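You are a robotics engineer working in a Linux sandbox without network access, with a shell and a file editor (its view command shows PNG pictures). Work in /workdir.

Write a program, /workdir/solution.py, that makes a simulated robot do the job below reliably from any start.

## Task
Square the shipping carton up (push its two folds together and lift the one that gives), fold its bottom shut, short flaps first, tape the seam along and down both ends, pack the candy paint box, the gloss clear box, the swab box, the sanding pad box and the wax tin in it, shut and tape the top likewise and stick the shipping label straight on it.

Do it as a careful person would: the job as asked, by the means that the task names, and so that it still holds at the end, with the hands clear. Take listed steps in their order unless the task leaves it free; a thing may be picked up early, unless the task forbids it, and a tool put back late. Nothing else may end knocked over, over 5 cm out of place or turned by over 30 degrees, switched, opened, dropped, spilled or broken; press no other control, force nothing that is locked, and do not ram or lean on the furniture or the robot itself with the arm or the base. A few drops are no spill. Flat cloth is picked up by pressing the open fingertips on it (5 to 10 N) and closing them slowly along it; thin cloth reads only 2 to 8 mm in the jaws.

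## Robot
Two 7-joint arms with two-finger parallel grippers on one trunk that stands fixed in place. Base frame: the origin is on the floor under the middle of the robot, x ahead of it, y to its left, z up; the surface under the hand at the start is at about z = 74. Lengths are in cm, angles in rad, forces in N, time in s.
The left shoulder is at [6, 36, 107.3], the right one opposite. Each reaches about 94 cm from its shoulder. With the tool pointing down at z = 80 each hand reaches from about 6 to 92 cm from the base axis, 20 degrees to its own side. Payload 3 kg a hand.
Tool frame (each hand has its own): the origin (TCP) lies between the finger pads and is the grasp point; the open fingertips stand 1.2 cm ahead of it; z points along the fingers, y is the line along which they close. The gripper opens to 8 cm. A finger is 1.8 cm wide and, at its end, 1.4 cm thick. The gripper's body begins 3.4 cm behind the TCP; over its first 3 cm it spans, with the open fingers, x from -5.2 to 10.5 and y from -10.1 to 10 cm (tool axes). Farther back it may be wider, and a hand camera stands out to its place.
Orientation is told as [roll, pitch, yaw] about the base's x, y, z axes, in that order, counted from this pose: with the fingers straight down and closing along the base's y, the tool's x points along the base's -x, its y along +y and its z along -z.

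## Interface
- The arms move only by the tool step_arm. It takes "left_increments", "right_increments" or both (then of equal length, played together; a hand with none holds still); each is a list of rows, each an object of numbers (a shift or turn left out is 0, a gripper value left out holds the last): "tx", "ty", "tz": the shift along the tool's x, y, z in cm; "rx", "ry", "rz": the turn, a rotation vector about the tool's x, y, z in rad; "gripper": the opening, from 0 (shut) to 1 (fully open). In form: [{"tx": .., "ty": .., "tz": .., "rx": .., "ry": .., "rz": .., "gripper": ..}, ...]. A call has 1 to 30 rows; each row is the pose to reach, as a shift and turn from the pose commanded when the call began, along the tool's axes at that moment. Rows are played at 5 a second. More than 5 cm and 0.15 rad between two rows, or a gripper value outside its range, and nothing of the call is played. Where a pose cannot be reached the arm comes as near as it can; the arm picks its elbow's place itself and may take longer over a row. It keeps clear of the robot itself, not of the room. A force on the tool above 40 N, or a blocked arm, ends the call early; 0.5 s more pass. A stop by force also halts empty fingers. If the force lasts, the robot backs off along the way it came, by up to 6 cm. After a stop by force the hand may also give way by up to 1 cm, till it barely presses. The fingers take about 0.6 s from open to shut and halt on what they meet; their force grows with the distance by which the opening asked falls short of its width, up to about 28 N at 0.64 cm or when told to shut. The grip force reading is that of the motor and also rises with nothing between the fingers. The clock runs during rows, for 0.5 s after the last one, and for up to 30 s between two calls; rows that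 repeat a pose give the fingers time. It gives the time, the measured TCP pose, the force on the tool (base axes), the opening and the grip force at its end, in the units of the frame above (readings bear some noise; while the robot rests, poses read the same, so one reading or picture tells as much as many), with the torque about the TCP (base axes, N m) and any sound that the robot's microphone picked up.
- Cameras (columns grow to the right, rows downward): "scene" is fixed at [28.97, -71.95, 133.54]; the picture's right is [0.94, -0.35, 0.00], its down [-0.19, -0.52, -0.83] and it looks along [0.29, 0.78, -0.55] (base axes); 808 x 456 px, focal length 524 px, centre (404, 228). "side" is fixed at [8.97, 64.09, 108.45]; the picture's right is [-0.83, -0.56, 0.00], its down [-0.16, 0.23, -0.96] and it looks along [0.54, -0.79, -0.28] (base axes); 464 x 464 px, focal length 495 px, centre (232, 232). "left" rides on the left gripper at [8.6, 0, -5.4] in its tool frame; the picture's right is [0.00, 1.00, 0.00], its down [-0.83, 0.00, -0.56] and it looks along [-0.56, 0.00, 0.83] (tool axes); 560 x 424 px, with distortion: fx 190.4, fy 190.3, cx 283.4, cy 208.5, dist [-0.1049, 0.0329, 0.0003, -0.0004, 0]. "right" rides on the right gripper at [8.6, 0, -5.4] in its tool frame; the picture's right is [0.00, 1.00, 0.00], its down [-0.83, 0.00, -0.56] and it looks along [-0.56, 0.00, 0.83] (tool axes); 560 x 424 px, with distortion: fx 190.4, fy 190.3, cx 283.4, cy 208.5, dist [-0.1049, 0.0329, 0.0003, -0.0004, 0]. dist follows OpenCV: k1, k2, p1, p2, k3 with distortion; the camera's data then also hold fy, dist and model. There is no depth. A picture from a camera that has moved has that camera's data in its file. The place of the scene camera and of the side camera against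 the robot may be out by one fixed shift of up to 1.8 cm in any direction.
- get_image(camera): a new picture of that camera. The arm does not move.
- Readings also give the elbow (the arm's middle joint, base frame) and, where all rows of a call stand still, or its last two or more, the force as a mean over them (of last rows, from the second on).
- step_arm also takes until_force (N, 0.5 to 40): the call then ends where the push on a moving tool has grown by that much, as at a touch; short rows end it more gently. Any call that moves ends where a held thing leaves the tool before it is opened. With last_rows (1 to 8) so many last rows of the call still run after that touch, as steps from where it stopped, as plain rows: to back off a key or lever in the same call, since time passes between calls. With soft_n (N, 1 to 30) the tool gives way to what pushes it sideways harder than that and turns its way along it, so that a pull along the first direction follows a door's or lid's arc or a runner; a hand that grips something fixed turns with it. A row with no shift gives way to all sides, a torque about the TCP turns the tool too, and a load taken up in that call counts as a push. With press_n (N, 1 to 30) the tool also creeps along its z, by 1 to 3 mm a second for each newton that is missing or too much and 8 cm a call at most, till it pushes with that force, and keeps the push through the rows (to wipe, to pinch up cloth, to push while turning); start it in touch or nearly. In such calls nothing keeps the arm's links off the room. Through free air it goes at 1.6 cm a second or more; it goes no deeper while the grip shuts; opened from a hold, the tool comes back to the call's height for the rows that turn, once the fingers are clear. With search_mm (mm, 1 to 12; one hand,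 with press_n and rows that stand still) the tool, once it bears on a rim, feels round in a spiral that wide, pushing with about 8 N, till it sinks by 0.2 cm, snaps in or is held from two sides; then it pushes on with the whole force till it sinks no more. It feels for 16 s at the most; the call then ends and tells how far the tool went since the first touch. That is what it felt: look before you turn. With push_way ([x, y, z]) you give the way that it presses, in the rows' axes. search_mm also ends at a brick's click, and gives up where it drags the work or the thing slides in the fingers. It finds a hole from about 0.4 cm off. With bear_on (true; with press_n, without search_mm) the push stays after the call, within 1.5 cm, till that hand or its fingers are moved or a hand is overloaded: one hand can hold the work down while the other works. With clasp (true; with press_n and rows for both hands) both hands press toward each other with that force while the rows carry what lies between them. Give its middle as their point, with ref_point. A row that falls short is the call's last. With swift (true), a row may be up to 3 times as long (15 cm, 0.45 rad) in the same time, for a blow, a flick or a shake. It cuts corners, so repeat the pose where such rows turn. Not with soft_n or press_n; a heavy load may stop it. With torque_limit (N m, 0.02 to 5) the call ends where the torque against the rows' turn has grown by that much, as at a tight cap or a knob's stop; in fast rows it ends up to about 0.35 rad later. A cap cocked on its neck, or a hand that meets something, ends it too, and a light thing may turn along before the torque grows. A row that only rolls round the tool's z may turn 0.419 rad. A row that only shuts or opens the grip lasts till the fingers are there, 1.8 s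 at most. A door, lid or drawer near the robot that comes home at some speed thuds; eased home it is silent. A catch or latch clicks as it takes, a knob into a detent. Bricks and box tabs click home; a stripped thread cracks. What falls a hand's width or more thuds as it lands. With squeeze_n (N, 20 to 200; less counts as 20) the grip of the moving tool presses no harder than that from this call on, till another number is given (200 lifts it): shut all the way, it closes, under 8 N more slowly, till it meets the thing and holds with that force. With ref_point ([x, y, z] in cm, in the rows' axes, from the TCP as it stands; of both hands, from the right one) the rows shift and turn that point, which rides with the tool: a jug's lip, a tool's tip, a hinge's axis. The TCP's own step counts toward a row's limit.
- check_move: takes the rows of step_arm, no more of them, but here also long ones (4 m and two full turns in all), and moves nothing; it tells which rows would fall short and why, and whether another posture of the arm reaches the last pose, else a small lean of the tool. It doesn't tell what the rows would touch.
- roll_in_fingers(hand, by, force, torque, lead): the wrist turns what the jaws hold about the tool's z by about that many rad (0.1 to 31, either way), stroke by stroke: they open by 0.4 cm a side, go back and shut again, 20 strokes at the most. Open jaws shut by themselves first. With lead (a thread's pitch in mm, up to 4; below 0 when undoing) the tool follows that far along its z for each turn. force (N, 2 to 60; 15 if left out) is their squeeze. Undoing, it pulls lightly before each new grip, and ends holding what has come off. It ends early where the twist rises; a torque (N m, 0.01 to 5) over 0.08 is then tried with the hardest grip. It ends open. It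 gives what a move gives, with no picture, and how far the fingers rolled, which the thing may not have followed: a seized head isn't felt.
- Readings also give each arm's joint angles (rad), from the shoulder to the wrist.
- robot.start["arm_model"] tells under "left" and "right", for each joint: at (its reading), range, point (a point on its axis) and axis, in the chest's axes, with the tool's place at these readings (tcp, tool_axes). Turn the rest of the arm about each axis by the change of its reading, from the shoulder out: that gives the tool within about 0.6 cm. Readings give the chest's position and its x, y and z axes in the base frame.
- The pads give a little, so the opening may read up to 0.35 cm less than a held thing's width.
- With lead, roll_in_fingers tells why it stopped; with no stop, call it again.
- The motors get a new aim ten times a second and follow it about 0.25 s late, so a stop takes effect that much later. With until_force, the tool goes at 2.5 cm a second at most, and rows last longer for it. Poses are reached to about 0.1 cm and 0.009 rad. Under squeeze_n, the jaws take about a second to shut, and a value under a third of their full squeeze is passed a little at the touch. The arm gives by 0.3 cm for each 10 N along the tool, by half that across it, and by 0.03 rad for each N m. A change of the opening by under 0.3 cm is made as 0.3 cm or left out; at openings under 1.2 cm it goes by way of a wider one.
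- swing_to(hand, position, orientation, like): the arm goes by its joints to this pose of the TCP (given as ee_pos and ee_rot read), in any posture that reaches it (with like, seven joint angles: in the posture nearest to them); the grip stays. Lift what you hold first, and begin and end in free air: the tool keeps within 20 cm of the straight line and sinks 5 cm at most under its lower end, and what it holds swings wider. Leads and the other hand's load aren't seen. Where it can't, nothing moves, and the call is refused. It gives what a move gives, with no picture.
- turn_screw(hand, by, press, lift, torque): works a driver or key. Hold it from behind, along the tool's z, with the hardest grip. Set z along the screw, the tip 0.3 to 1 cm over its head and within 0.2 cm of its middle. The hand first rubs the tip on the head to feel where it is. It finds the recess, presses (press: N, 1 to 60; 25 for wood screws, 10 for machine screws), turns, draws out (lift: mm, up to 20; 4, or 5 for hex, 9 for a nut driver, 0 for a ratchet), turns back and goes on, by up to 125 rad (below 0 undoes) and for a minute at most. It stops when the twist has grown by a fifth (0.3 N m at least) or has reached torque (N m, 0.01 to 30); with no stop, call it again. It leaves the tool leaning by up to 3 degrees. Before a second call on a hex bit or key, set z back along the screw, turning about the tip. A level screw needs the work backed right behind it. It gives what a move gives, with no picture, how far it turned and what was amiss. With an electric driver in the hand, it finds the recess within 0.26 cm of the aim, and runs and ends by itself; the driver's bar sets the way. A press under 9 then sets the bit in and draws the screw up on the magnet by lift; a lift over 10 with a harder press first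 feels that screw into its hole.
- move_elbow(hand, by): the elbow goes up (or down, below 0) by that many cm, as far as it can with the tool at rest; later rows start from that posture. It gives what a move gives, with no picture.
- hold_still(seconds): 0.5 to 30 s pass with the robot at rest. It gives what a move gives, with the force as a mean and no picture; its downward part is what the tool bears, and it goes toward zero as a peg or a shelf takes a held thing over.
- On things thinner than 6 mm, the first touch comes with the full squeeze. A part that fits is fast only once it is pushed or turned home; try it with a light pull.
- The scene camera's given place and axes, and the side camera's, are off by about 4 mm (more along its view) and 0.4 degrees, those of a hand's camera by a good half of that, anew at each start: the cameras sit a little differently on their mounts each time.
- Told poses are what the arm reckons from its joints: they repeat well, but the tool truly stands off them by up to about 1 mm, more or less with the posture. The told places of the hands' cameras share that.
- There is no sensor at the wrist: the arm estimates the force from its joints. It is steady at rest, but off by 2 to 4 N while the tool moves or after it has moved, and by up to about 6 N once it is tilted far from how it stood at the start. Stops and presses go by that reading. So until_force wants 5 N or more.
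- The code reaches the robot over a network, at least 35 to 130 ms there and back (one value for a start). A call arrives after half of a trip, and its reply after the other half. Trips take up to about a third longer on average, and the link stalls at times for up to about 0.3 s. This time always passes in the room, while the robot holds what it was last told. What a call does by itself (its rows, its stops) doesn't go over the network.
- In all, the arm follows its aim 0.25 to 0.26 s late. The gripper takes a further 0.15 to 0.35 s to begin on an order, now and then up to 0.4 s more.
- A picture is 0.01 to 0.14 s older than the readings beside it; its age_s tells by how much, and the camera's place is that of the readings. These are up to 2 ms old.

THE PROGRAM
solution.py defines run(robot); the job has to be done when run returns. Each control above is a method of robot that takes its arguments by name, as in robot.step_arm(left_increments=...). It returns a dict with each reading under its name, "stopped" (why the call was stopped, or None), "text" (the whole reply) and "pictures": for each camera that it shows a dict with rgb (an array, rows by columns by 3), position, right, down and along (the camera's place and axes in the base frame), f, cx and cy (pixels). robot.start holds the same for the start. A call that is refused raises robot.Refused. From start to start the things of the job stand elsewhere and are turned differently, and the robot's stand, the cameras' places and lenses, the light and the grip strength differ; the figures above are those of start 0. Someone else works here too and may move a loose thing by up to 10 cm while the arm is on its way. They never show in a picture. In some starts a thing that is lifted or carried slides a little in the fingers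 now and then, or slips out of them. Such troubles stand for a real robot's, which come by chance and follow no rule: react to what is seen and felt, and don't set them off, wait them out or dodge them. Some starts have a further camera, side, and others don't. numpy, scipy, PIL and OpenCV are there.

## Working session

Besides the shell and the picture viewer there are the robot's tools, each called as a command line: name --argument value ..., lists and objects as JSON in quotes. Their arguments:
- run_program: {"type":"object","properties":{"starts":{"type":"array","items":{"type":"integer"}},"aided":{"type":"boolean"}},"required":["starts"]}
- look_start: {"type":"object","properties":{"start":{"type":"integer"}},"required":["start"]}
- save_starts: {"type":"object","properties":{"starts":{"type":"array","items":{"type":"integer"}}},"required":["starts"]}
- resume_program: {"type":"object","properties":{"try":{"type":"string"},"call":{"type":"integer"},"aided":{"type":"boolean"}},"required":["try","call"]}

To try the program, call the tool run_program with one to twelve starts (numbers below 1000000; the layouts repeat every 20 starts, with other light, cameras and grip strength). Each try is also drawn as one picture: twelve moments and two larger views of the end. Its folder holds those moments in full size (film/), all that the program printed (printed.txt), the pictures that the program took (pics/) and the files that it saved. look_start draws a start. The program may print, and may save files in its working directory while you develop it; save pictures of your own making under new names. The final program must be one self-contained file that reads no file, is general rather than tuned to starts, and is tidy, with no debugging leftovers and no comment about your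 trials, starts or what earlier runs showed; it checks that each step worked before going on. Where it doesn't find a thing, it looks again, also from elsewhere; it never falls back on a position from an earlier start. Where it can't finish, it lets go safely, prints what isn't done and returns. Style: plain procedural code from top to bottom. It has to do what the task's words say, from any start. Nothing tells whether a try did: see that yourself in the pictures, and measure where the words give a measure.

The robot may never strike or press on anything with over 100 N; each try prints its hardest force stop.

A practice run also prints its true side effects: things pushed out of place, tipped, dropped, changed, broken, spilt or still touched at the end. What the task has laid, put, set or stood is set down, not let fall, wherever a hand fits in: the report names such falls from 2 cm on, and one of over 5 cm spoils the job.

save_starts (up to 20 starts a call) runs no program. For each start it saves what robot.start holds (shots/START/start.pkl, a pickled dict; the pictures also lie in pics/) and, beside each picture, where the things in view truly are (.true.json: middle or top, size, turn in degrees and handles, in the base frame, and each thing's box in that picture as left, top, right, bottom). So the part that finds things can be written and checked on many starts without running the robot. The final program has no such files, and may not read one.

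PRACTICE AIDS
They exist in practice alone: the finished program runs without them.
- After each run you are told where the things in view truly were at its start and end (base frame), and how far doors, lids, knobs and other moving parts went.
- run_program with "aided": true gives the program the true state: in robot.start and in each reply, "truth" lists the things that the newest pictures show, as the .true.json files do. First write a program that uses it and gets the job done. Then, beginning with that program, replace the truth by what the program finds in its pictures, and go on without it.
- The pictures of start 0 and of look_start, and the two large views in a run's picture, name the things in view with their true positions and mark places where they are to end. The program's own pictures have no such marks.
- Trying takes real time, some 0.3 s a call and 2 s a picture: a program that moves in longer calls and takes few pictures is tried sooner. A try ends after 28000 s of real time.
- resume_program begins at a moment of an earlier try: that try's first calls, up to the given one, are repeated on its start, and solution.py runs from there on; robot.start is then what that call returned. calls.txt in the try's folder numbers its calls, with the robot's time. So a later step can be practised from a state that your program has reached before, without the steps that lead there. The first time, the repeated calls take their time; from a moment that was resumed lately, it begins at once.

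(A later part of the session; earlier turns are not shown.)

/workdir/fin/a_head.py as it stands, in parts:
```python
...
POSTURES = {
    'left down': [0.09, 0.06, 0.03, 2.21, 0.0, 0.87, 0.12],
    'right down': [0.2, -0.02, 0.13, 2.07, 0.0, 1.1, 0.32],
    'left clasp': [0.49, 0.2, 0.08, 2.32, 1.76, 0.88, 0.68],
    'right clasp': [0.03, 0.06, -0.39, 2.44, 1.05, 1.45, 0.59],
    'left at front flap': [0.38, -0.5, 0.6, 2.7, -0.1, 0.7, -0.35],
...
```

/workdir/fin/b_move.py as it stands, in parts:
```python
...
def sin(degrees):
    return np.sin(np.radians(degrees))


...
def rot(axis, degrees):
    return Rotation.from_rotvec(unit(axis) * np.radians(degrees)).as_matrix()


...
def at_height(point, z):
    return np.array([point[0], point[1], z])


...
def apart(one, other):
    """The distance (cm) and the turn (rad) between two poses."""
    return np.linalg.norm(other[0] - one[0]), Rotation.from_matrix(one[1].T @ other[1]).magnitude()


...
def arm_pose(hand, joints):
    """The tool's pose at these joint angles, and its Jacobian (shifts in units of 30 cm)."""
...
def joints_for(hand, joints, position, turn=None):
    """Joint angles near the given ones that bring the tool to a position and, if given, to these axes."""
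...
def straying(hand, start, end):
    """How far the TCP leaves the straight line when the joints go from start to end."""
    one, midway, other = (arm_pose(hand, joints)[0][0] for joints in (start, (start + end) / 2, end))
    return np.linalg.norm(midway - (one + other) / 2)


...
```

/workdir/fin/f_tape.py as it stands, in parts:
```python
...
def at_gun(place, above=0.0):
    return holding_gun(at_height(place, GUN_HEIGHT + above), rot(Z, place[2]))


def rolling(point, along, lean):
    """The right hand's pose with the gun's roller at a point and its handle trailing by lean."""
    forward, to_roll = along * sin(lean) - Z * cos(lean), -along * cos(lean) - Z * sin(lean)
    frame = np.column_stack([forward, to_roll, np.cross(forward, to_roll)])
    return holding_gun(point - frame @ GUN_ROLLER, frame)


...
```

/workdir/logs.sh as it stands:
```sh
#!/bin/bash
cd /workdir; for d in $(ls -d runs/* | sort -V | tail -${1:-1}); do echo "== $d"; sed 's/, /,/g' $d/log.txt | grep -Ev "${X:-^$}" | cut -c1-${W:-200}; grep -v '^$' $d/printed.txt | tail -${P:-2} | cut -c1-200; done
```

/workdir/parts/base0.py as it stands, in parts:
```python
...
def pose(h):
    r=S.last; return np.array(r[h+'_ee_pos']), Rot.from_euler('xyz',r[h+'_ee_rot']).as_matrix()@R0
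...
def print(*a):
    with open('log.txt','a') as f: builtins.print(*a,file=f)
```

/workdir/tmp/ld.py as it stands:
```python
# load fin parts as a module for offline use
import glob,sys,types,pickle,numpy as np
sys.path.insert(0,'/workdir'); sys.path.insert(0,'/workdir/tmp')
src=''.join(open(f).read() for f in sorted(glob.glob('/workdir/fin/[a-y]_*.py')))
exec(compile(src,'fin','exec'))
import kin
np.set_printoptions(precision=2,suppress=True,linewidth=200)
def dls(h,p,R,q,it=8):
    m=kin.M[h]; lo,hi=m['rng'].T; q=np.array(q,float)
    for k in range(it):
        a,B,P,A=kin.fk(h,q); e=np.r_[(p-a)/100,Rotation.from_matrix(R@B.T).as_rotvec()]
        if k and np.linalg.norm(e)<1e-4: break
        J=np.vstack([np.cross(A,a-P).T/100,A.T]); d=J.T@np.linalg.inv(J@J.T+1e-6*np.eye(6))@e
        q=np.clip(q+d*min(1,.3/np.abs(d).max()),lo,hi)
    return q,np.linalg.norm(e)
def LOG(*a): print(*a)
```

```bash
cd /workdir; cat fin/d_square.py fin/e_flaps.py
```

```text
# ---------------------------------------------------------------- squaring the carton up

def pinch(way):
    """How hard the hands push towards each other."""
    return (force('left') - force('right')) @ way / 2


def slide_flat(place):
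    """Press the fingertips of both hands on the flat carton and slide it to where its folds can be reached."""
    def hands(share, above=0.0):
        now = place + (FLAT_SPOT - place) * share
        frame = rot(Z, now[2])
        return {hand: tip_at(at_height(now, height[hand] + above) + frame @ [-2.0, along, 0], frame @ axes(-Z, Y))
                for hand, along in (('left', 14.0), ('right', -10.0))}

    height = {hand: TABLE + 1.3 for hand in HANDS}
    follow([hands(0, 12)], grip=4.4)
    follow([hands(0, 1)], step=2.5)
    LOG_HOVER('slide', HANDS, FLAT_SHAPE, place)
    idle = {hand: force(hand)[2] for hand in HANDS}
    for _ in range(8):
        follow([hands(0)], step=0.4)
        light = [hand for hand in HANDS if force(hand)[2] - idle[hand] < 5]
        if not light:
            break
        height.update({hand: height[hand] - 0.13 for hand in light})
    follow([hands(share) for share in np.linspace(0, 1, 6)[1:]], step=0.7, turn=0.04)
    shift_both(Z * 12, Z * 12)


def tube(corner, angle, lean):
    """The lying carton, opened by angle and leaning on its lower right corner: its left fold, the way up its
    short walls and the way out of the right one."""
    up = Z * sin(angle - lean) - Y * cos(angle - lean)
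    return corner + LONG * (Y * cos(lean) + Z * sin(lean)), up, np.cross(X, up)


def corner_of(place, angle):
    return at_height(place, TABLE + CARD) + Y * (SHORT * cos(angle) - LONG) / 2


def leaning(tilt):
    """Fingers that close along x and point down, the wrist leaning to the left by tilt."""
    return rot(X, -tilt) @ axes(-Z, Y)


def prise_open(place):
    """Push the folds together, lift the right one, and crease the walls so far that they stay half open."""
    first = corner_of(place, 0)
    last = first - Y * 10

    def hands(angle, squeeze, corner):
        tilt = np.interp(angle, [38, 100], [0, 42])
        rise = max(2.2 * sin(tilt), 11.4 * sin(tilt) - 4.6 * cos(tilt) + 0.8)    # keeps the camera off the table
        fold, up, out = tube(corner, angle, np.degrees(np.arcsin(rise / LONG)))
        heel = max(0.0, 1 - angle / 25)                                          # keeps the hand off the tape roll
        left = fold + Y * (CARD * sin(angle) * (1 - tilt / 42) - squeeze) - Z * 0.15
        right = corner + up * SHORT + out * CARD + Y * squeeze - Z * (0.4 - 0.3 * heel)
        return {'left': tip_at(left, leaning(tilt), -1), 'right': tip_at(right, rot(Y, -5.5 * heel) @ leaning(0), 1)}

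    follow([raised(hands(2, -1.0, first), 12)], grip=4.4)
    LOG_HOVER('prise', HANDS, FLAT_SHAPE, place)
    follow([hands(2, -1.0, first)], step=1.5)
    idle, squeeze = pinch(Y), -0.2
    while True:
        follow([hands(2, squeeze, first)], step=0.3)
        push = pinch(Y) - idle
        if push > 26:
            break
        squeeze += min(0.3, (29 - push) * 0.02)
        if squeeze > 1.8:
            raise Trouble('the folds were not between the hands')
    LOG('pinch', push, squeeze, FF())
    for angles in np.linspace(2, 10, 9), np.linspace(10, 60, 22), np.linspace(60, 100, 13):
        follow([hands(angle, np.interp(angle, [6, 20, 40], [squeeze, 0.3, 0.1]),
                      first + (last - first) * np.interp(angle, [22, 60], [0, 1])) for angle in angles[1:]])
    wait(3)
    follow([hands(angle, 0.1, last) for angle in np.linspace(100, 50, 15)[1:]])
    shift('left', Y + Z * 0.3, step=1)
    shift('left', Z * 5, step=2)
    return last


def overfold(corner, start, from_above):
    """Take the half open carton by its short walls and hold it far past square, so that it springs back to square."""
    def hands(angle, squeeze=0.1, slid=0.0):
        share = np.clip((angle - 50) / 40, 0, 1)
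        fold, up, out = tube(corner + Y * slid, angle, max(0.0, angle - 90))
        left = fold + up * (6.4 + share) - out * (CARD - squeeze)
        right = corner + up * SHORT + out * CARD + Y * (squeeze + slid) - Z * (0.4 + share)
        return {'left': tip_at(left, leaning(10 + 42 * share), -1),
                'right': tip_at(right, leaning(-np.interp(angle, [90, 135], [0, 42])), 1)}

    if from_above:
        follow([raised(hands(start, -2), 14), hands(start, -2)], grip=4.4, step=2)
    else:
        follow([{'left': shifted(hands(start)['left'], Y + Z), 'right': hands(start)['right']}], step=2)
    follow([hands(start)], step=0.5)
    follow([hands(angle) for angle in np.arange(start, 90, 2.5)])
    follow([hands(angle, 0.2, np.interp(angle, [105, 134], [0, 4])) for angle in np.linspace(90, 134, 23)])
    wait(4.5)
    follow([hands(angle, 0.2, 4) for angle in np.linspace(134, 98, 16)[1:]])
    shift_both(Y * 1.5 + Z * 0.3, -Y * 8, step=0.5)
    shift_both(Z * 16, Z * 12)


def square_up():
    """Work on the lying carton, a look before each move, until its walls stand square."""
    shapes = {0: FLAT_SHAPE} | {angle: lying_shape(angle) for angle in (30, 40, 50, 60, 70, 80, 90)}
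    for _ in range(6):
        place, angle, _ = find_carton(shapes, FLAT_SPOT)
        if angle == 90:
            return
        if angle:
            overfold(corner_of(place, angle), angle, from_above=True)
        elif near(place, FLAT_SPOT, 1.2, 2.5):
            overfold(prise_open(place), 50, from_above=False)
        else:
            slide_flat(place)
    raise Trouble('the carton would not stay square')


# ---------------------------------------------------------------- carrying the carton between both hands

ROLLED = rot(Y, 90)


def clasp_poses(middle, frame, half):
    """Both hands' fingertips half from middle along the frame's y, cameras towards its z."""
    frame = frame @ rot(Y, -10)
    return {hand: tip_at(middle + frame @ [0, side * half, FINGER], frame @ axes([0, -side * cos(15), -sin(15)], Z), 1)
            for hand, side in zip(HANDS, (1, -1))}


def reach_for_clasp(middle, frame):
    """Bring both hands beside the carton, above where they will clasp it."""
    along, above = frame[:, 1], at_height(middle, 104)
    for hand, pose in clasp_poses(above, np.column_stack([np.cross(along, Z), along, Z]), 21).items():
        travel(hand, pose, 'clasp', rise=3)
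    follow([clasp_poses(above - Z * 7, frame, 17)], grip=3.6)


def clasp(middle, frame):
    """Close both hands on the carton's short walls. Gives their half distance."""
    follow([clasp_poses(middle, frame, 14.5)], grip=3.6)
    follow([clasp_poses(middle, frame, 13.0)], step=1.0)
    idle = pinch(frame[:, 1])
    for half in np.arange(12.15, 11.3, -0.1):
        follow([clasp_poses(middle, frame, half)], step=0.5)
        if pinch(frame[:, 1]) - idle > 8:
            LOG('clasp', half, pinch(frame[:, 1]) - idle)
            return half
    raise Trouble('the carton was not between the hands')


def carry(start, goal, height):
    """Clasp the carton at start, roll it at a height and set it down at goal (both poses of the clasp)."""
    half = clasp(*start)
    aloft = [(at_height(middle, height), frame) for middle, frame in (start, goal)]
    try:
        follow([clasp_poses(*aloft[0], half)], step=2)
        follow([clasp_poses(*between(*aloft, share), half) for share in np.linspace(0, 1, 17)[1:]])
        follow([clasp_poses(at_height(goal[0], min(height, goal[0][2] + 1)), goal[1], half)], step=2)
        follow([clasp_poses(*goal, half)], step=0.4)
        LOG('down', FF())
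    except Trouble:
        shift_both(-Z * 12, -Z * 12, step=1, until_force=8, may_stop=True)
        raise
    finally:
        shift_both(goal[1][:, 1] * 2.5, -goal[1][:, 1] * 2.5, step=1, may_stop=True)


def holding_carton(place, top):
    """The clasp's pose on the carton when it stands at a place, on its open flaps or on its bottom."""
    frame = rot(Z, place[2])
    if top == TOP_INVERTED:
        return at_height(place, 88.5), frame @ ROLLED
    return at_height(place, TABLE) + frame @ [-5.05, 0, 8.3], frame


def carry_to_station(start, top, height):
    """Carry the carton to the station. The clasp sets it there more exactly than the cameras see it,
    so what they see next tells by how much they are off."""
    goal = holding_carton(STATION, top)
    carry(start, goal, height)
    follow([clasp_poses(at_height(STATION, 96), goal[1], 18), clasp_poses(at_height(STATION, 104), rot(Z, STATION[2]), 21)])
    shapes = {long: standing_shape(top, short, long) for short, long in ((0, 0), (90, 70))}
    place = find_carton(shapes | {'lying': lying_shape(90)}, STATION)[0]
    if near(place, STATION, 1.2, 2.5):
        state.bias = state.bias + 0.8 * (STATION - place)
    LOG('bias', state.bias)


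def stand_up():
    """Roll the lying carton on to its top flaps at the station."""
    shapes = {'lying': lying_shape(90), 'standing': standing_shape(TOP_INVERTED, 0, 0)}
    place, posture, _ = find_carton(shapes, FLAT_SPOT)
    if posture == 'lying':
        frame = rot(Z, place[2])
        grasp = at_height(place, TABLE + CARD + SHORT / 2) - frame[:, 0] * 0.85
        reach_for_clasp(grasp, frame)
        carry_to_station((grasp, frame), TOP_INVERTED, 96)
    if find_carton(shapes, STATION)[1] != 'standing':
        raise Trouble('the carton is still lying')


def turn_over():
    """Roll the carton twice, from its open flaps on to its side and on to its bottom."""
    shapes = {'inverted': standing_shape(TOP_INVERTED, 90, 90), 'lying': lying_shape(90, WALL / 2 + CARD),
              'upright': standing_shape(TOP_UPRIGHT, 0, 0)}
    place, posture, _ = find_carton(shapes, STATION)
    if posture == 'inverted':
        start, place = holding_carton(place, TOP_INVERTED), np.array([44.85, -11.0, 0.0])
        reach_for_clasp(*start)
        carry(start, (at_height(place, TABLE + CARD + SHORT / 2) - X * 0.85, np.eye(3)), 95)
    if posture != 'upright':
        frame = rot(Z, place[2])
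        grasp = at_height(place, TABLE + CARD + SHORT / 2) + frame @ [3.05, 0, 5.05]
        if posture == 'lying':
            reach_for_clasp(grasp, frame)
        follow([clasp_poses(grasp + Z * 3, turn, 14.5) for turn in (frame, frame @ ROLLED)])
        carry_to_station((grasp, frame @ ROLLED), TOP_UPRIGHT, 96)
    if find_carton(shapes, STATION)[1] != 'upright':
        raise Trouble('the carton does not stand on its bottom')


def find_standing(top):
    """Find the standing carton, and bring it back to the station if it has strayed.
    Gives its place, which of its upper flaps are folded, and the views."""
    shapes = {'none': standing_shape(top, 0, 0), 'short': standing_shape(top, 90, 0), 'all': standing_shape(top, 90, 70)}
    for _ in range(3):
        place, folded, views = find_carton(shapes, STATION)
        if near(place, STATION, 3, 6):
            return place, folded, views
        start = holding_carton(place, top)
        reach_for_clasp(*start)
        carry_to_station(start, top, start[0][2] + 0.3)
    raise Trouble('the carton would not stay at the station')


# ---------------------------------------------------------------- folding the flaps

def folding(hinge, inward, camera, angle, clear=0.0):
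    """The pose of a wide open hand whose one finger pushes a flap, folded inward by angle."""
    along, back = inward * sin(angle) + Z * cos(angle), Z * sin(angle) - inward * cos(angle)
    fingers, sideways = inward * sin(20) - Z * cos(20), inward * cos(20) + Z * sin(20)
    tip = hinge + along * 4.2 + back * (CARD / 2 + 0.7 * abs(sideways @ back) + clear)
    return tip - sideways * 4.7 - fingers * TIP, axes(fingers, camera)


def fold_short_flaps(place, top):
    """Fold both short flaps far into the carton and hold them there, so that they stay level."""
    across, along, _ = rot(Z, place[2]).T

    def hands(angle, clear=0.0):
        return {hand: folding(at_height(place, top - 0.55) + along * side * HINGE_LONG, -along * side, -across, angle, clear)
                for hand, side in zip(HANDS, (1, -1))}

    follow([raised(hands(0, 2), 12)], grip=8)
    LOG_HOVER('short', HANDS, standing_shape(top, 0, 0), place)
    follow([hands(0, 2)], step=2)
    follow([hands(angle) for angle in np.linspace(0, 149, 26)])
    LOG('short', FF())
    wait(8)
    follow([hands(angle) for angle in np.linspace(149, 55, 10)[1:]])
    follow([raised(hands(55), 14)])


def fold_long_flaps(place, top):
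    """Fold both long flaps down and hold them there, so that they stay half shut."""
    across, along, _ = rot(Z, place[2]).T

    def hands(angle, clear=0.0, aside=0.0):
        return {hand: folding(at_height(place, top - 0.2) - across * side * HINGE_SHORT + along * side * aside,
                              across * side, along * side, angle, clear) for hand, side in zip(HANDS, (1, -1))}

    for hand, posture in zip(HANDS, ('at front flap', 'at back flap')):
        travel(hand, raised(hands(0, 2, 20), 12)[hand], posture)
    follow([raised(hands(0, 2, 18), 2)], grip=8)
    follow([hands(0, 2)], step=2.5)
    shut = follow([hands(angle) for angle in np.linspace(0, 90, 19)], until_force=22, may_stop=True)
    LOG('long', FF())
    if shut:
        wait(8)
        follow([hands(angle) for angle in np.linspace(90, 25, 8)[1:]])
    else:
        follow([hands(25, 1)], step=1)
    follow([raised(hands(25, 0, 18), 2), raised(hands(25, 0, 22), 12)])
    if not shut:
        raise Trouble('the long flaps are blocked')


def fold_flaps(top):
    place, folded, _ = find_standing(top)
    if folded != 'all':
        fold_short_flaps(place, top)
        place, folded, _ = find_standing(top)
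    if folded == 'short':
        fold_long_flaps(place, top)
        place, folded, _ = find_standing(top)
    if folded != 'all':
        raise Trouble('the flaps did not stay folded')
```

```bash
cd /workdir; cat fin/g_pack.py fin/h_label.py fin/i_run.py; ls runs | tail -5; X='zzzz' W=220 ./logs.sh 1; cat runs/058_start3/calls.txt | tail -40 | cut -c1-150
```

```text
# ---------------------------------------------------------------- packing

def is_packed(good, carton):
    """Look into the carton from above it for one of the goods."""
    way, over, base = good.stowed[:3]
    length, width, _ = good.size
    aim = at_height(carton, 0) + rot(Z, carton[2]) @ [over, way, 0] + Z * carton[2]
    place, quality = match([look('left')], good.colour, good_shape(good, FLOOR + max(base, 0)), aim, 4, 30 * (length > width))
    LOG_FIT(good.name, 'packed', {'packed': (place, quality)})
    return quality > 0.25


def pack(good):
    """Take one of the goods from above and set it down at its place in the carton."""
    length, width, height = good.size
    way, over, base, hand_over, tilt = good.stowed
    side = 1 if over >= 0 else -1
    off_centre, depth = hand_over - over, min(1.2, height - 1.7)
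    shape, turns = good_shape(good, BOARD), length > width

    def taking(place, above=0.0):
        forward = rot(Z, place[2]) @ X
        return at_height(place, BOARD + height - depth + above) + forward * off_centre, axes(-Z, -side * forward)

    def setting(share, above):
        across, along, _ = rot(Z, carton[2]).T
        lean = rot(across, tilt * share)
        foot = (at_height(carton, FLOOR + base + above + width / 2 * abs(sin(tilt * share)))
                + along * way * share + across * (over + (side * 2.65 - hand_over) * (1 - share)))
        return foot + lean @ (across * off_centre + Z * (height - depth)), lean @ axes(-Z, -side * across)

    def views_of(target, higher):
        return [look_from('left', view_pose(target, -X, 10, 100 + higher))]

    def check_hold():
        LOG('hold', opening('left'))
        if not width - 0.55 < opening('left') < width + 0.15:
            raise Trouble(f'the {good.name} is not in the fingers')

    carton = find_standing(TOP_UPRIGHT)[0]
    place = find('the ' + good.name, views_of, good.colour, {'good': shape}, GOODS_AREA, 24, 90 * turns, 0.4)[0]
    lowest = -90 if side > 0 else -30                # the wrist's range
    place[2] = (place[2] - lowest) % 180 + lowest if turns else carton[2] - 90
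    travel('left', taking(place, 20), 'down', roll=place[2] + 90 * (side - 1))
    place = close_in('the ' + good.name, 'left', lambda place: taking(place, 6), good.colour, shape, place, 45 * turns,
                     width + 2.4)
    move('left', taking(place), step=1.5, until_force=10)
    LOG_AT(good, shape, place, turns)
    above_board, above_carton = ((at_height(position, 99), turn) for position, turn in (taking(place), setting(0, 0)))
    try:
        set_grip('left', 0)
        check_hold()
        shift('left', Z * 3, step=1.5)
        move('left', above_board)
        check_hold()
        move('left', above_carton)
        check_hold()
        move('left', setting(0, 7.5 - base / 2), step=2, until_force=10)
    except Trouble:
        if opening('left') > width - 0.55 and state.aim['left'][0][2] > taking(place, 1)[0][2]:
            follow([{'left': shifted(state.aim['left'], Z * (99 - state.aim['left'][0][2]))}, {'left': above_board}])
            move('left', taking(place), step=1.5, until_force=8, may_stop=True)
        set_grip('left', width + 2.4)
        raise
    follow([{'left': setting(1, above)} for above in (4.2 - base / 2, 0.5, 0.05)], step=0.8, until_force=8, may_stop=True)
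    LOG('set', FF())
    set_grip('left', width + 0.5)
    shift('left', -state.aim['left'][1][:, 2] * 2.5, step=1)
    move('left', setting(0, 7.5 - base / 2), step=2)
    move('left', above_carton)
    if not is_packed(good, carton):
        raise Trouble(f'the {good.name} is not in the carton')


# ---------------------------------------------------------------- the label

def pinching(forward, pitch):
    """Fingers that point forward and down by pitch, one above the other."""
    return axes(forward * cos(pitch) - Z * sin(pitch), np.cross(forward, Z))


def at_label(place, ahead, above):
    """The right hand's pose at the free end of the label on its feeder."""
    forward = rot(Z, place[2]) @ X
    return at_height(place, LABEL_HEIGHT + above) + forward * (ahead - LABEL / 2), pinching(forward, 36)


def take_label():
    """Pinch the label's free end and peel it off the feeder."""
    shape = label_shape(LABEL_HEIGHT)
    place = find('the label', lambda target, higher: [look_from('right', view_pose(target, -X, 8, 100 + higher))],
                 'white', {'label': shape}, LABEL_AREA, 13, 45, 0.4)[0]
    travel('right', at_label(place, -8, 10), 'at label', rise=5)
    LOG_HOVER('label', ['right'], shape, place, 'white')
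    move('right', at_label(place, -3, 0.6), grip=4.4, step=2)
    LOG_HOVER('label near', ['right'], shape, place, 'white')
    move('right', at_label(place, 0.9, 0.6), step=0.8)
    move('right', at_label(place, 1, 1.1), grip=1.6, step=0.2)
    set_grip('right', 0)
    follow([{'right': at_label(place, ahead, above)} for ahead, above in ((-3, 5.1), (-5, 15.1))], step=0.6)
    LOG_HOVER('label held', ['right'], shape, place, 'white')


def stick_label():
    """Lay the label down beside the seam, free end first, and press it on."""
    place = find_standing(TOP_UPRIGHT)[0]
    across, along, _ = rot(Z, place[2]).T
    end = at_height(place, TOP_UPRIGHT) + along * 3.3 - across * 4.3

    def laying(slope, above=0.0):
        return end + (LABEL - 1) * (Z * sin(slope) - along * cos(slope)) + Z * above, pinching(along, 40)

    take_label()
    travel('right', laying(50, 5), 'labelling')
    LOG_LABEL('over', place)
    follow([{'right': laying(50, 0.8)}] + [{'right': laying(slope)} for slope in np.linspace(46, 12.5, 8)], step=0.5)
    LOG_LABEL('laid', place)
    pressing = axes(-Z * cos(23) - along * sin(23), along)
    travel('left', tip_at(end + along * 2 + Z * 10, pressing), 'on flaps')
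    move('left', tip_at(end - along * 2 + Z * 1.5, pressing), grip=2.8)
    move('left', tip_at(end - along * 2 + Z * 0.1, pressing), step=0.4)
    set_grip('right', 0.8)
    shift('right', -along * 3 + Z * 0.6, step=0.3)
    shift('right', -along * 12 + Z * 10)
    LOG_LABEL('free', place)
    for way in 1.2, 4.2, 7.2, 10.2:
        shift('left', Z * 1.5)
        move('left', tip_at(end - along * way + Z * 1.2, pressing))
        move('left', tip_at(end - along * way + Z * 0.05, pressing), step=0.4)
        LOG('dab', FF())
    shift('left', Z * 3)
    shift('left', Z * 12 + along * 20)
    place, _, views = find_standing(TOP_UPRIGHT)
    label, quality = match(views, 'white', label_shape(TOP_UPRIGHT), place + Z * 90, 10, 30)
    LOG('label', label - place, quality)
    LOG_LABEL('end', place)
    if quality < 0.3 or abs(label[2] - place[2] - 90) > 8:
        raise Trouble('the label is not straight on the carton')


# ---------------------------------------------------------------- the job

STEPS = [('square the carton up', square_up),
         ('stand it on its top flaps', stand_up),
         ('fold the bottom shut', fold_flaps, TOP_INVERTED),
         ('tape the bottom', tape_seam, TOP_INVERTED),
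         ('turn the carton over', turn_over),
         *[('pack the ' + good.name, pack, good) for good in GOODS],
         ('fold the top shut', fold_flaps, TOP_UPRIGHT),
         ('tape the top', tape_seam, TOP_UPRIGHT),
         ('stick the label on', stick_label)]


def attempt(name, step, *arguments):
    """Run a step, and after trouble clear the hands and run it again. True if it worked."""
    for _ in range(4):
        try:
            LOG_STEP(name)
            step(*arguments)
            return True
        except (Trouble, state.robot.Refused) as trouble:
            print(f'Trouble while trying to {name}: {trouble}')
            LOG_TROUBLE(trouble)
            for hand in HANDS:
                back_off(hand)
    return False


def run(robot):
    state.robot, state.last, state.arms = robot, robot.start, robot.start['arm_model']
    state.aim = {hand: measured(hand) for hand in HANDS}
    state.grey = {hand: grey_of(robot.start['pictures'][hand]) for hand in HANDS}
    state.bias = np.zeros(3)
    for done, step in enumerate(STEPS):
        if not attempt(*step):
            print('Not done: ' + '; '.join(name for name, *_ in STEPS[done:]) + '.')
            return
    print('The carton is packed, taped and labelled.')
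053_start4
054_start4
056_start2
057_start2
058_start3
== runs/058_start3
## square the carton up 0.0 call  
 v2 the carton 0 [46.2,-19.2,0.7] q .44 .29 .24 .25 .24 .22 .22 .25 err [0.0,0.4,0.7] [2.0] bB=0 bT=0 fB=0 lB=0 rB=-0
 v4 hover slide [0.4,0.0,0.1] 0.08 [0.4,0.0,0.1] 0.08
 v6 the carton 0 [44.8,-15.1,0.2] q .45 .26 .24 .27 .21 .21 .23 .24 err [-0.1,0.5,0.2] [2.0] bB=0 fB=0 lB=0 lT=0 rB=-0
 v8 hover prise [-0.5,-0.3,-0.3] 0.16 [-0.5,-0.3,-0.3] 0.16
pinch 29.6 1.03 L[-0.7,29.3,5.9] R[-0.7,-29.2,-0.6]
 v10 the carton 90 [44.8,-17.0,-0.3] q .17 .19 .21 .19 .22 .26 .32 .43 err [-0.1,0.1,-0.1] [90.3] bB=0 bT=0 lB=0 lT=0 rB=-0
## stand it on its top flaps 122.8 call  
 v12 the carton lying [44.8,-17.0,-0.5] q .43 .33 err [-0.1,0.1,-0.3] [90.3] bB=0 bT=0 lB=0 lT=0 rB=-0
clasp 11.95 8.26
down L[1.6,8.2,0.3] R[0.8,-6.5,5.0]
 v14 the carton 0 [51.0,-10.2,9.5] q .43 .27 .24 err [-0.0,-0.3,-0.9] [85.0] bB=0 fB=0 lB=0 rB=-0 rT=-0
bias [0.02,0.12,0.38]
 v16 the carton standing [51.0,-10.2,9.6] q .24 .42 err [0.0,-0.3,-0.7] [85.0] bB=0 fB=0 lB=0 rB=-0 rT=-0
## fold the bottom shut 178.4 call  
 v18 the carton none [51.0,-10.2,9.6] q .42 .38 .27 err [0.0,-0.3,-0.7] [85.0] bB=0 fB=0 lB=0 rB=-0 rT=-0
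 v20 hover short [0.1,-0.6,0.7] 0.37 [0.1,-0.6,0.7] 0.37
short L[0.2,-3.9,2.6] R[-0.5,4.0,6.1]
 v22 the carton short [51.0,-9.8,9.5] q .40 .47 .31 err [-0.0,0.2,-0.9] [88.7] bB=0 fB=0 lB=88 lT=0 rB=88
long L[-5.7,-2.1,5.7] R[6.1,1.0,10.0]
 v24 the carton all [51.0,-10.0,10.2] q .29 .32 .41 err [-0.1,0.1,-0.4] [89.2] bB=49 fB=48 lB=88 lT=0 rB=88
## tape the bottom 256.1 call  
 v26 the carton all [51.0,-10.0,10.1] q .29 .31 .40 err [-0.1,0.1,-0.5] [89.2] bB=49 fB=48 lB=88 lT=0 rB=88
!! hop refused right at gun
 v27 the tape gun gun [41.7,-49.8,4.2] q .72 err [0.2,0.2,0.2]
 v28 the tape gun near [41.5,-49.8,3.9] q .82 err [0.0,0.2,-0.1]
hub [-0.34,0.28] 0.9 2.2 [-0.1,0.0,-0.0]
hub [-0.38,0.31] 0.81 2.2 [-0.1,0.1,-0.0]
!! hop refused right taping high
!! hop refused right taping high
!! hop refused right taping high
!! hop refused right taping high
!! swing refused right taping high (np.float64(21.04918782910018),2.7150930908267608)
!! None ['right hand out of reach,approached as far as the arm can: row 20 (row 20: joint 5,7 at its end (1 is at the shoulder); short by 1.0 cm and 0.157 rad)']
 v31 the tape gun gun [41.7,-49.7,4.0] q .72 err [0.2,0.2,0.0]
 v32 the tape gun near [41.5,-49.8,3.8] q .83 err [0.0,0.1,-0.2]
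EXC follow:raise Trouble('a move ended early: ' + (stop or 'o < move:return follow([{hand: pose}],**options) < travel:move(hand,pose) < run_tape:travel('right',gun(-19,3,42),posture,rise=8) Trouble('a move ended early: o
    335.7 left [48.02,35.96,106.02] [0.02,-0.37,-0.02,2.49,-0.01,1.02,0.01] w8.0 right [48.06,-43.98,105.95] [-0.04,-0.35,-0.14,2.47,-0.06,1.02,-0.14] w4.41 L[0.3,1.0,-0.7] R[0.0,-0.2,1.4] 
## tape the bottom 339.2 call  
 v34 the carton all [51.0,-10.0,10.2] q .31 .34 .43 err [-0.0,0.1,-0.4] [89.2] bB=49 fB=48 lB=88 lT=0 rB=88
!! hop refused right at gun
 v35 the tape gun gun [41.6,-49.8,3.9] q .72 err [0.1,0.1,-0.1]
 v36 the tape gun near [41.6,-49.8,3.7] q .83 err [0.1,0.1,-0.3]
hub [-0.34,0.25] 0.92 2.2 [-0.2,0.0,0.0]
hub [-0.34,0.28] 0.9 2.2 [-0.1,0.0,0.0]
!! hop refused right taping high
!! hop refused right taping high
!! hop refused right taping high
!! hop refused right taping high
!! swing refused right taping high (np.float64(21.19405346612211),2.7158925678840617)
!! None ['right hand out of reach,approached as far as the arm can: row 20 (row 20: joint 5,7 at its end (1 is at the shoulder); short by 1.0 cm and 0.157 rad)']
 v39 the tape gun gun [41.8,-49.7,4.0] q .73 err [0.2,0.1,0.0]
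 v40 the tape gun near [41.7,-49.8,3.7] q .82 err [0.1,0.0,-0.3]
EXC follow:raise Trouble('a move ended early: ' + (stop or 'o < move:return follow([{hand: pose}],**options) < travel:move(hand,pose) < run_tape:travel('right',gun(-19,3,42),posture,rise=8) Trouble('a move ended early: o
    421.3 left [48.03,36.04,106.0] [0.02,-0.37,-0.01,2.49,-0.01,1.02,0.0] w8.0 right [48.01,-44.02,105.96] [-0.04,-0.35,-0.14,2.47,-0.06,1.02,-0.14] w4.41 L[2.0,1.4,-0.1] R[-1.1,0.7,0.7] 
## tape the bottom 424.8 call  
 v42 the carton all [51.0,-10.0,10.2] q .31 .34 .43 err [-0.0,0.1,-0.4] [89.2] bB=49 fB=48 lB=88 lT=0 rB=88
!! hop refused right at gun
 v43 the tape gun gun [41.8,-49.6,4.0] q .73 err [0.2,0.2,0.0]
 v44 the tape gun near [41.7,-49.8,3.9] q .83 err [0.1,-0.0,-0.1]
hub [-0.34,0.34] 0.89 2.2 [-0.0,0.1,0.0]
hub [-0.38,0.31] 0.79 2.2 [-0.1,0.1,-0.0]
!! hop refused right taping high
!! hop refused right taping high
!! hop refused right taping high
!! hop refused right taping high
!! swing refused right taping high (np.float64(21.09433320464515),2.7106870023461807)
!! None ['right hand out of reach,approached as far as the arm can: row 20 (row 20: joint 5,7 at its end (1 is at the shoulder); short by 1.0 cm and 0.157 rad)']
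!! swing refused right at gun (np.float64(16.21059960682125),0.9443680399070813)
 v47 the tape gun gun [41.9,-49.6,4.4] q .73 err [0.2,0.2,0.4]
 v48 the tape gun near [41.8,-49.7,4.1] q .80 err [0.1,0.1,0.1]
EXC follow:raise Trouble('a move ended early: ' + (stop or 'o < move:return follow([{hand: pose}],**options) < travel:move(hand,pose) < run_tape:travel('right',gun(-19,3,42),posture,rise=8) Trouble('a move ended early: o
    506.4 left [48.01,35.99,105.96] [0.01,-0.37,-0.01,2.5,-0.0,1.02,-0.0] w8.0 right [47.99,-43.94,105.95] [-0.04,-0.35,-0.14,2.47,-0.06,1.02,-0.14] w4.41 L[-0.2,0.2,-0.4] R[-2.2,1.1,0.9] 
## tape the bottom 509.9 call  
 v50 the carton all [51.0,-10.0,10.4] q .31 .34 .43 err [-0.0,0.1,-0.3] [89.2] bB=49 fB=48 lB=88 lT=0 rB=88
!! hop refused right at gun
 v51 the tape gun gun [41.9,-49.5,4.5] q .73 err [0.2,0.3,0.5]
 v52 the tape gun near [41.8,-49.6,4.4] q .80 err [0.1,0.2,0.4]
hub [-0.31,0.22] 0.87 2.2 [-0.2,-0.0,-0.1]
hub [-0.41,0.22] 0.79 2.2 [-0.2,0.1,-0.0]
!! hop refused right taping high
!! hop refused right taping high
!! hop refused right taping high
!! hop refused right taping high
!! swing refused right taping high (np.float64(20.93236063137821),2.7127821031369743)
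!! None ['right hand out of reach,approached as far as the arm can: row 20 (row 20: joint 5,7 at its end (1 is at the shoulder); short by 1.0 cm and 0.157 rad)']
!! swing refused right at gun (np.float64(16.205932337318696),0.946170970059108)
!! stopped in row 18 (right hand): the force on the tool changed by as much as was asked; the commanded pose now lies on the row's line,as far along as the tool got []
 v55 the tape gun gun [42.0,-49.2,4.8] q .73 err [0.3,0.3,0.8]
 v56 the tape gun near [41.8,-49.3,4.5] q .82 err [0.1,0.2,0.5]
EXC follow:raise Trouble('a move ended early: ' + (stop or 'o < move:return follow([{hand: pose}],**options) < travel:move(hand,pose) < run_tape:travel('right',gun(-19,3,42),posture,rise=8) Trouble('a move ended early: o
    596.3 left [48.0,36.0,105.97] [0.01,-0.37,-0.01,2.49,-0.0,1.02,0.0] w8.0 right [48.02,-43.91,105.93] [-0.04,-0.35,-0.14,2.47,-0.06,1.02,-0.14] w4.41 L[-0.4,0.0,-1.1] R[-0.5,-0.2,1.0] 
## end 599.8
Trouble while trying to tape the bottom: a move ended early: out of reach
Not done: tape the bottom; turn the carton over; pack the candy paint box; pack the gloss clear box; pack the swab box; pack the sanding pad box; pack the wax tin; fold the top shut; tape the top; sti
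280 536.9 s swing_to
281 536.9 s get_image
282 539.5 s step_arm
283 539.6 s get_image
284 543.8 s step_arm
285 546.3 s step_arm
286 546.4 s get_image
287 549.5 s step_arm
288 549.5 s get_image
289 554.6 s step_arm
290 556.3 s step_arm
291 557.1 s step_arm
292 558.0 s swing_to
293 561.0 s step_arm
294 562.6 s swing_to
295 564.0 s swing_to
296 566.3 s step_arm
297 573.0 s step_arm
298 575.3 s step_arm
299 577.1 s step_arm
300 578.7 s swing_to
301 578.8 s get_image
302 581.0 s step_arm
303 581.1 s get_image
304 582.5 s step_arm
305 584.0 s swing_to
306 585.9 s swing_to
307 587.5 s swing_to
308 588.6 s swing_to
309 589.7 s swing_to
310 590.8 s swing_to
311 591.9 s swing_to
312 592.9 s swing_to
313 594.0 s swing_to
314 595.2 s swing_to
315 596.3 s swing_to
316 597.3 s step_arm
317 598.0 s step_arm
318 599.0 s step_arm
319 599.8 s step_arm
```

```bash
cd /workdir; cat tmp/k10.py | head -50; sed -n 95,135p runs/058_start3/calls.txt | tr '\n' ';' | cut -c1-1500
```

```text
__name__='x'
exec(open('/workdir/tmp/k9.py').read())
H,L=POSTURES['right taping high'],POSTURES['right taping low']
PL=((51,-10,10),(51,-12.5,10),(51,-7.5,10),(48.5,-10,10),(53.5,-10,10),(51,-10,5),(51,-10,15),(50,-12,14))
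for top,seed,mid in ((92.9,H,12),(92.9,H,0),(84.5,L,0)):
    for beta in (28,30,32,34):
        P=path(mid); P[0]=(-18,1,40)
        print(top,mid,beta,' '.join('%5.2f/q%d@%-2d'%sim(p,top,beta,P,seed) for p in PL))
sim((51,-10,10),92.9,31,P,H,True)
95 194.8 s get_image;96 197.7 s step_arm;97 203.5 s step_arm;98 212.0 s hold_still;99 214.4 s step_arm;100 215.8 s step_arm;101 217.4 s swing_to;102 217.5 s get_image;103 219.3 s swing_to;104 219.3 s get_image;105 226.4 s swing_to;106 228.1 s swing_to;107 229.9 s swing_to;108 231.1 s step_arm;109 233.3 s step_arm;110 238.3 s step_arm;111 246.9 s hold_still;112 248.8 s step_arm;113 251.0 s step_arm;114 252.8 s swing_to;115 252.8 s get_image;116 254.5 s swing_to;117 256.1 s swing_to;118 256.1 s get_image;119 261.1 s get_image;120 261.2 s get_image;121 267.4 s swing_to;122 268.6 s swing_to;123 269.8 s swing_to;124 270.9 s swing_to;125 272.0 s swing_to;126 273.0 s swing_to;127 274.1 s swing_to;128 275.2 s swing_to;129 278.3 s swing_to;130 281.7 s swing_to;131 282.8 s swing_to;132 283.9 s swing_to;133 284.0 s get_image;134 286.5 s step_arm;135 286.6 s get_image;
```

```bash
cd /workdir; cat tmp/k9.py; cat > tmp/k11.py <<'E'
__name__='x'
exec(open('/workdir/tmp/k9.py').read())
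np.set_printoptions(precision=2,suppress=True,linewidth=200)
def hops(hand,start,pose,seed,rise):
    origin=arm_pose(hand,start)[0][0]
    end=joints_for(hand,seed,*pose)
    for hops in range(1 + int(np.abs(end - start).max() / 0.8), 12):
        stops = [joints_for(hand, start + (end - start) * share, origin + (pose[0] - origin) * share + Z * rise * sin(180 * share)) for share in np.arange(1, hops) / hops]
        if max(straying(hand, *pair) for pair in zip([start] + stops, stops + [end])) < 3: break
    for q in [start]+stops+[end]:
        p,R=arm_pose(hand,q)[0]; print(q,p,'z',R[:,2],'x',R[:,0])
place=np.array([51,-10,10.]); top=92.9
middle, (across, along, _) = at_height(place, top), rot(Z, place[2]).T
gun=lambda way,height,lean: rolling(middle + along * way + Z * height, along, lean)
q=joints_for('right',POSTURES['right at gun'],*at_gun(np.array([41.5,-49.8,3.9]),12))
hops('right',q,gun(-19,3,42),POSTURES['right taping high'],8)
E
python3 tmp/k11.py
```

```text
exec(open('/workdir/tmp/ld.py').read()); exec(open('/workdir/parts/am.py').read())
state.arms=ARM0; state.last={'chest position':np.array([0,0,107.31])}
lo,hi=np.transpose(ARM0['right']['range'])
def path(mid,l0=17):
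    return [(-19,3,45),(-15,-3.6,45),(-13.2,-3.6,45),(-13.2,-.4,45),(-14.6,0,45),(-13.4,1.8,30),(-11.4,1.6,l0),(-11.4,1,l0),(-3,.5,mid),(11.3,1,-45),(11.5,2.6,-45),(14,1.6,-60),(14,-.5,-72),(13.5,-4.8,-72),(14,-4.8,-36),(16,8,-40)]
def sim(place,top,beta,P,seed,verbose=False):
    G=axes([sin(beta),0,-cos(beta)],X); state.gun=-G.T@GUN_GRIP,G.T
    middle,(across,along,_)=at_height(place,top),rot(Z,place[2]).T
    gun=lambda w,h,l: rolling(middle+along*w+Z*h,along,l)
    q=joints_for('right',np.array(seed),*gun(*P[0])); worst=(9,0,0)
    for k,(a,b) in enumerate(zip(P,P[1:])):
        for s in np.linspace(0,1,7)[1:]:
            q,e=dls('right',*gun(*(np.array(a)+(np.array(b)-a)*s)),q)
            m=np.minimum(q-lo,hi-q); mm=m.min()-10*e*(e>1e-3)
            if mm<worst[0]: worst=(round(mm,2),m.argmin()+1,k+1)
        if verbose: print(b,q)
    return worst
if __name__=='__main__':
  H,L=POSTURES['right taping high'],POSTURES['right taping low']
  sim((50.5,-10.6,9),92.9,35,path(12),H,True)
  for top,seed,mid in ((92.9,H,12),(84.5,L,0)):
    for beta in (30,35,40):
        print(top,beta,[sim(p,top,beta,path(mid),seed) for p in ((51,-10,10),(51,-12.5,10),(51,-7.5,10),(48.5,-10,10),(53.5,-10,10),(51,-10,5),(51,-10,15))])
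[-1.94  0.4   1.25  2.63 -1.87 -0.02 -2.13] [ 46.49 -49.46  89.7 ] z [ 0.51  0.04 -0.86] x [0.86 0.06 0.52]
[-2.09  0.43  1.36  2.58 -1.88 -0.34 -1.41] [ 48.41 -48.27  97.92] z [ 0.69  0.25 -0.68] x [ 0.64 -0.64  0.42]
[-2.11  0.52  1.41  2.52 -1.86 -0.49 -0.69] [ 50.33 -47.08 104.33] z [ 0.78  0.38 -0.5 ] x [ 0.36 -0.92 -0.14]
[-2.07  0.6   1.45  2.47 -1.85 -0.5   0.02] [ 52.26 -45.89 107.83] z [ 0.8   0.43 -0.41] x [ 0.02 -0.71 -0.7 ]
[-1.97  0.63  1.4   2.43 -1.82 -0.5   0.74] [ 54.18 -44.7  108.44] z [ 0.8   0.47 -0.38] x [-0.35 -0.14 -0.93]
[-1.84  0.65  1.32  2.38 -1.79 -0.49  1.46] [ 56.09 -43.5  107.27] z [ 0.78  0.49 -0.38] x [-0.61  0.48 -0.64]
```

```bash
cd /workdir; cat tmp/ld.py; cat >> tmp/k11.py <<'E'
print()
for spot in (-19,3,42),(-19,3,45),(-18,1,40),(-15.5,-3.6,45),(-19,7,40),(-19,3,35),(-19,3,30):
  for seed in ([-1.89,1.31,1.32,2.5,-1.99,0.02,1.25],POSTURES['right taping high']):
    q=joints_for('right',seed,*gun(*spot)); print(spot,q,np.array(apart(arm_pose('right',q)[0],gun(*spot))),gun(*spot)[0], dls('right',*gun(*spot),np.array(seed)))
E
python3 tmp/k11.py | tail -14
```

```text
# load fin parts as a module for offline use
import glob,sys,types,pickle,numpy as np
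sys.path.insert(0,'/workdir'); sys.path.insert(0,'/workdir/tmp')
src=''.join(open(f).read() for f in sorted(glob.glob('/workdir/fin/[a-y]_*.py')))
exec(compile(src,'fin','exec'))
import kin
np.set_printoptions(precision=2,suppress=True,linewidth=200)
def dls(h,p,R,q,it=8):
    m=kin.M[h]; lo,hi=m['rng'].T; q=np.array(q,float)
    for k in range(it):
        a,B,P,A=kin.fk(h,q); e=np.r_[(p-a)/100,Rotation.from_matrix(R@B.T).as_rotvec()]
        if k and np.linalg.norm(e)<1e-4: break
        J=np.vstack([np.cross(A,a-P).T/100,A.T]); d=J.T@np.linalg.inv(J@J.T+1e-6*np.eye(6))@e
        q=np.clip(q+d*min(1,.3/np.abs(d).max()),lo,hi)
    return q,np.linalg.norm(e)
def LOG(*a): print(*a)
(-19, 3, 42) [-1.85  0.68  1.34  2.38 -1.83 -0.46  1.48] [0. 0.] [ 56.09 -43.5  107.27] (array([-1.84,  0.67,  1.33,  2.38, -1.82, -0.47,  1.48]), np.float64(9.455084859616347e-08))
(-19, 3, 42) [-1.84  0.65  1.32  2.38 -1.79 -0.49  1.46] [0. 0.] [ 56.09 -43.5  107.27] (array([-1.84,  0.64,  1.32,  2.38, -1.79, -0.49,  1.46]), np.float64(2.0519911404950247e-06))
(-19, 3, 45) [-1.8   0.69  1.27  2.36 -1.83 -0.5   1.5 ] [0.02 0.  ] [ 56.19 -44.07 106.47] (array([-1.79,  0.67,  1.26,  2.36, -1.8 , -0.52,  1.48]), np.float64(7.512607838733568e-07))
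(-19, 3, 45) [-1.8   0.69  1.27  2.36 -1.83 -0.5   1.5 ] [0.02 0.  ] [ 56.19 -44.07 106.47] (array([-1.79,  0.68,  1.26,  2.36, -1.81, -0.51,  1.48]), np.float64(5.46544828183118e-06))
(-18, 1, 40) [-1.88  0.77  1.37  2.47 -1.69 -0.34  1.25] [0. 0.] [ 55.85 -42.12 105.78] (array([-1.88,  0.79,  1.38,  2.47, -1.72, -0.33,  1.27]), np.float64(1.264549284269458e-05))
(-18, 1, 40) [-1.89  0.83  1.39  2.45 -1.8  -0.29  1.33] [0. 0.] [ 55.85 -42.12 105.78] (array([-1.89,  0.83,  1.39,  2.45, -1.79, -0.29,  1.32]), np.float64(1.0446258317258502e-06))
(-15.5, -3.6, 45) [-1.88  1.29  1.32  2.48 -1.97 -0.    1.24] [0. 0.] [ 55.59 -40.62  99.87] (array([-1.88,  1.29,  1.32,  2.48, -1.97, -0.  ,  1.24]), np.float64(7.670620457855063e-07))
(-15.5, -3.6, 45) [-1.87  1.26  1.31  2.47 -2.01 -0.03  1.3 ] [0. 0.] [ 55.59 -40.62  99.87] (array([-1.87,  1.26,  1.31,  2.47, -2.01, -0.03,  1.3 ]), np.float64(2.553690832998038e-06))
(-19, 7, 40) [-1.94  0.58  1.49  2.31 -1.98 -0.5   1.74] [0.02 0.  ] [ 56.02 -43.1  111.78] (array([-1.93,  0.48,  1.44,  2.33, -1.84, -0.58,  1.65]), np.float64(0.008560672408964866))
(-19, 7, 40) [-1.94  0.58  1.49  2.31 -1.98 -0.5   1.74] [0.02 0.  ] [ 56.02 -43.1  111.78] (array([-1.93,  0.48,  1.44,  2.33, -1.84, -0.58,  1.65]), np.float64(0.005388638129170536))
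(-19, 3, 35) [-1.95  0.58  1.47  2.44 -1.74 -0.43  1.39] [0. 0.] [ 55.83 -42.03 108.99] (array([-1.95,  0.55,  1.46,  2.44, -1.71, -0.45,  1.37]), np.float64(1.1408225758761826e-07))
(-19, 3, 35) [-1.95  0.6   1.48  2.43 -1.77 -0.41  1.4 ] [0. 0.] [ 55.83 -42.03 108.99] (array([-1.95,  0.59,  1.48,  2.43, -1.75, -0.42,  1.4 ]), np.float64(1.6217851296646196e-06))
(-19, 3, 30) [-2.06  0.94  1.66  2.6  -1.41 -0.02  0.86] [0. 0.] [ 55.63 -40.85 110.11] (array([-2.07,  0.89,  1.67,  2.61, -1.32, -0.06,  0.79]), np.float64(2.9617331386534076e-07))
(-19, 3, 30) [-2.04  0.59  1.6   2.46 -1.75 -0.34  1.37] [0. 0.] [ 55.63 -40.85 110.11] (array([-2.04,  0.58,  1.6 ,  2.47, -1.73, -0.35,  1.36]), np.float64(2.1774504829870624e-05))
```

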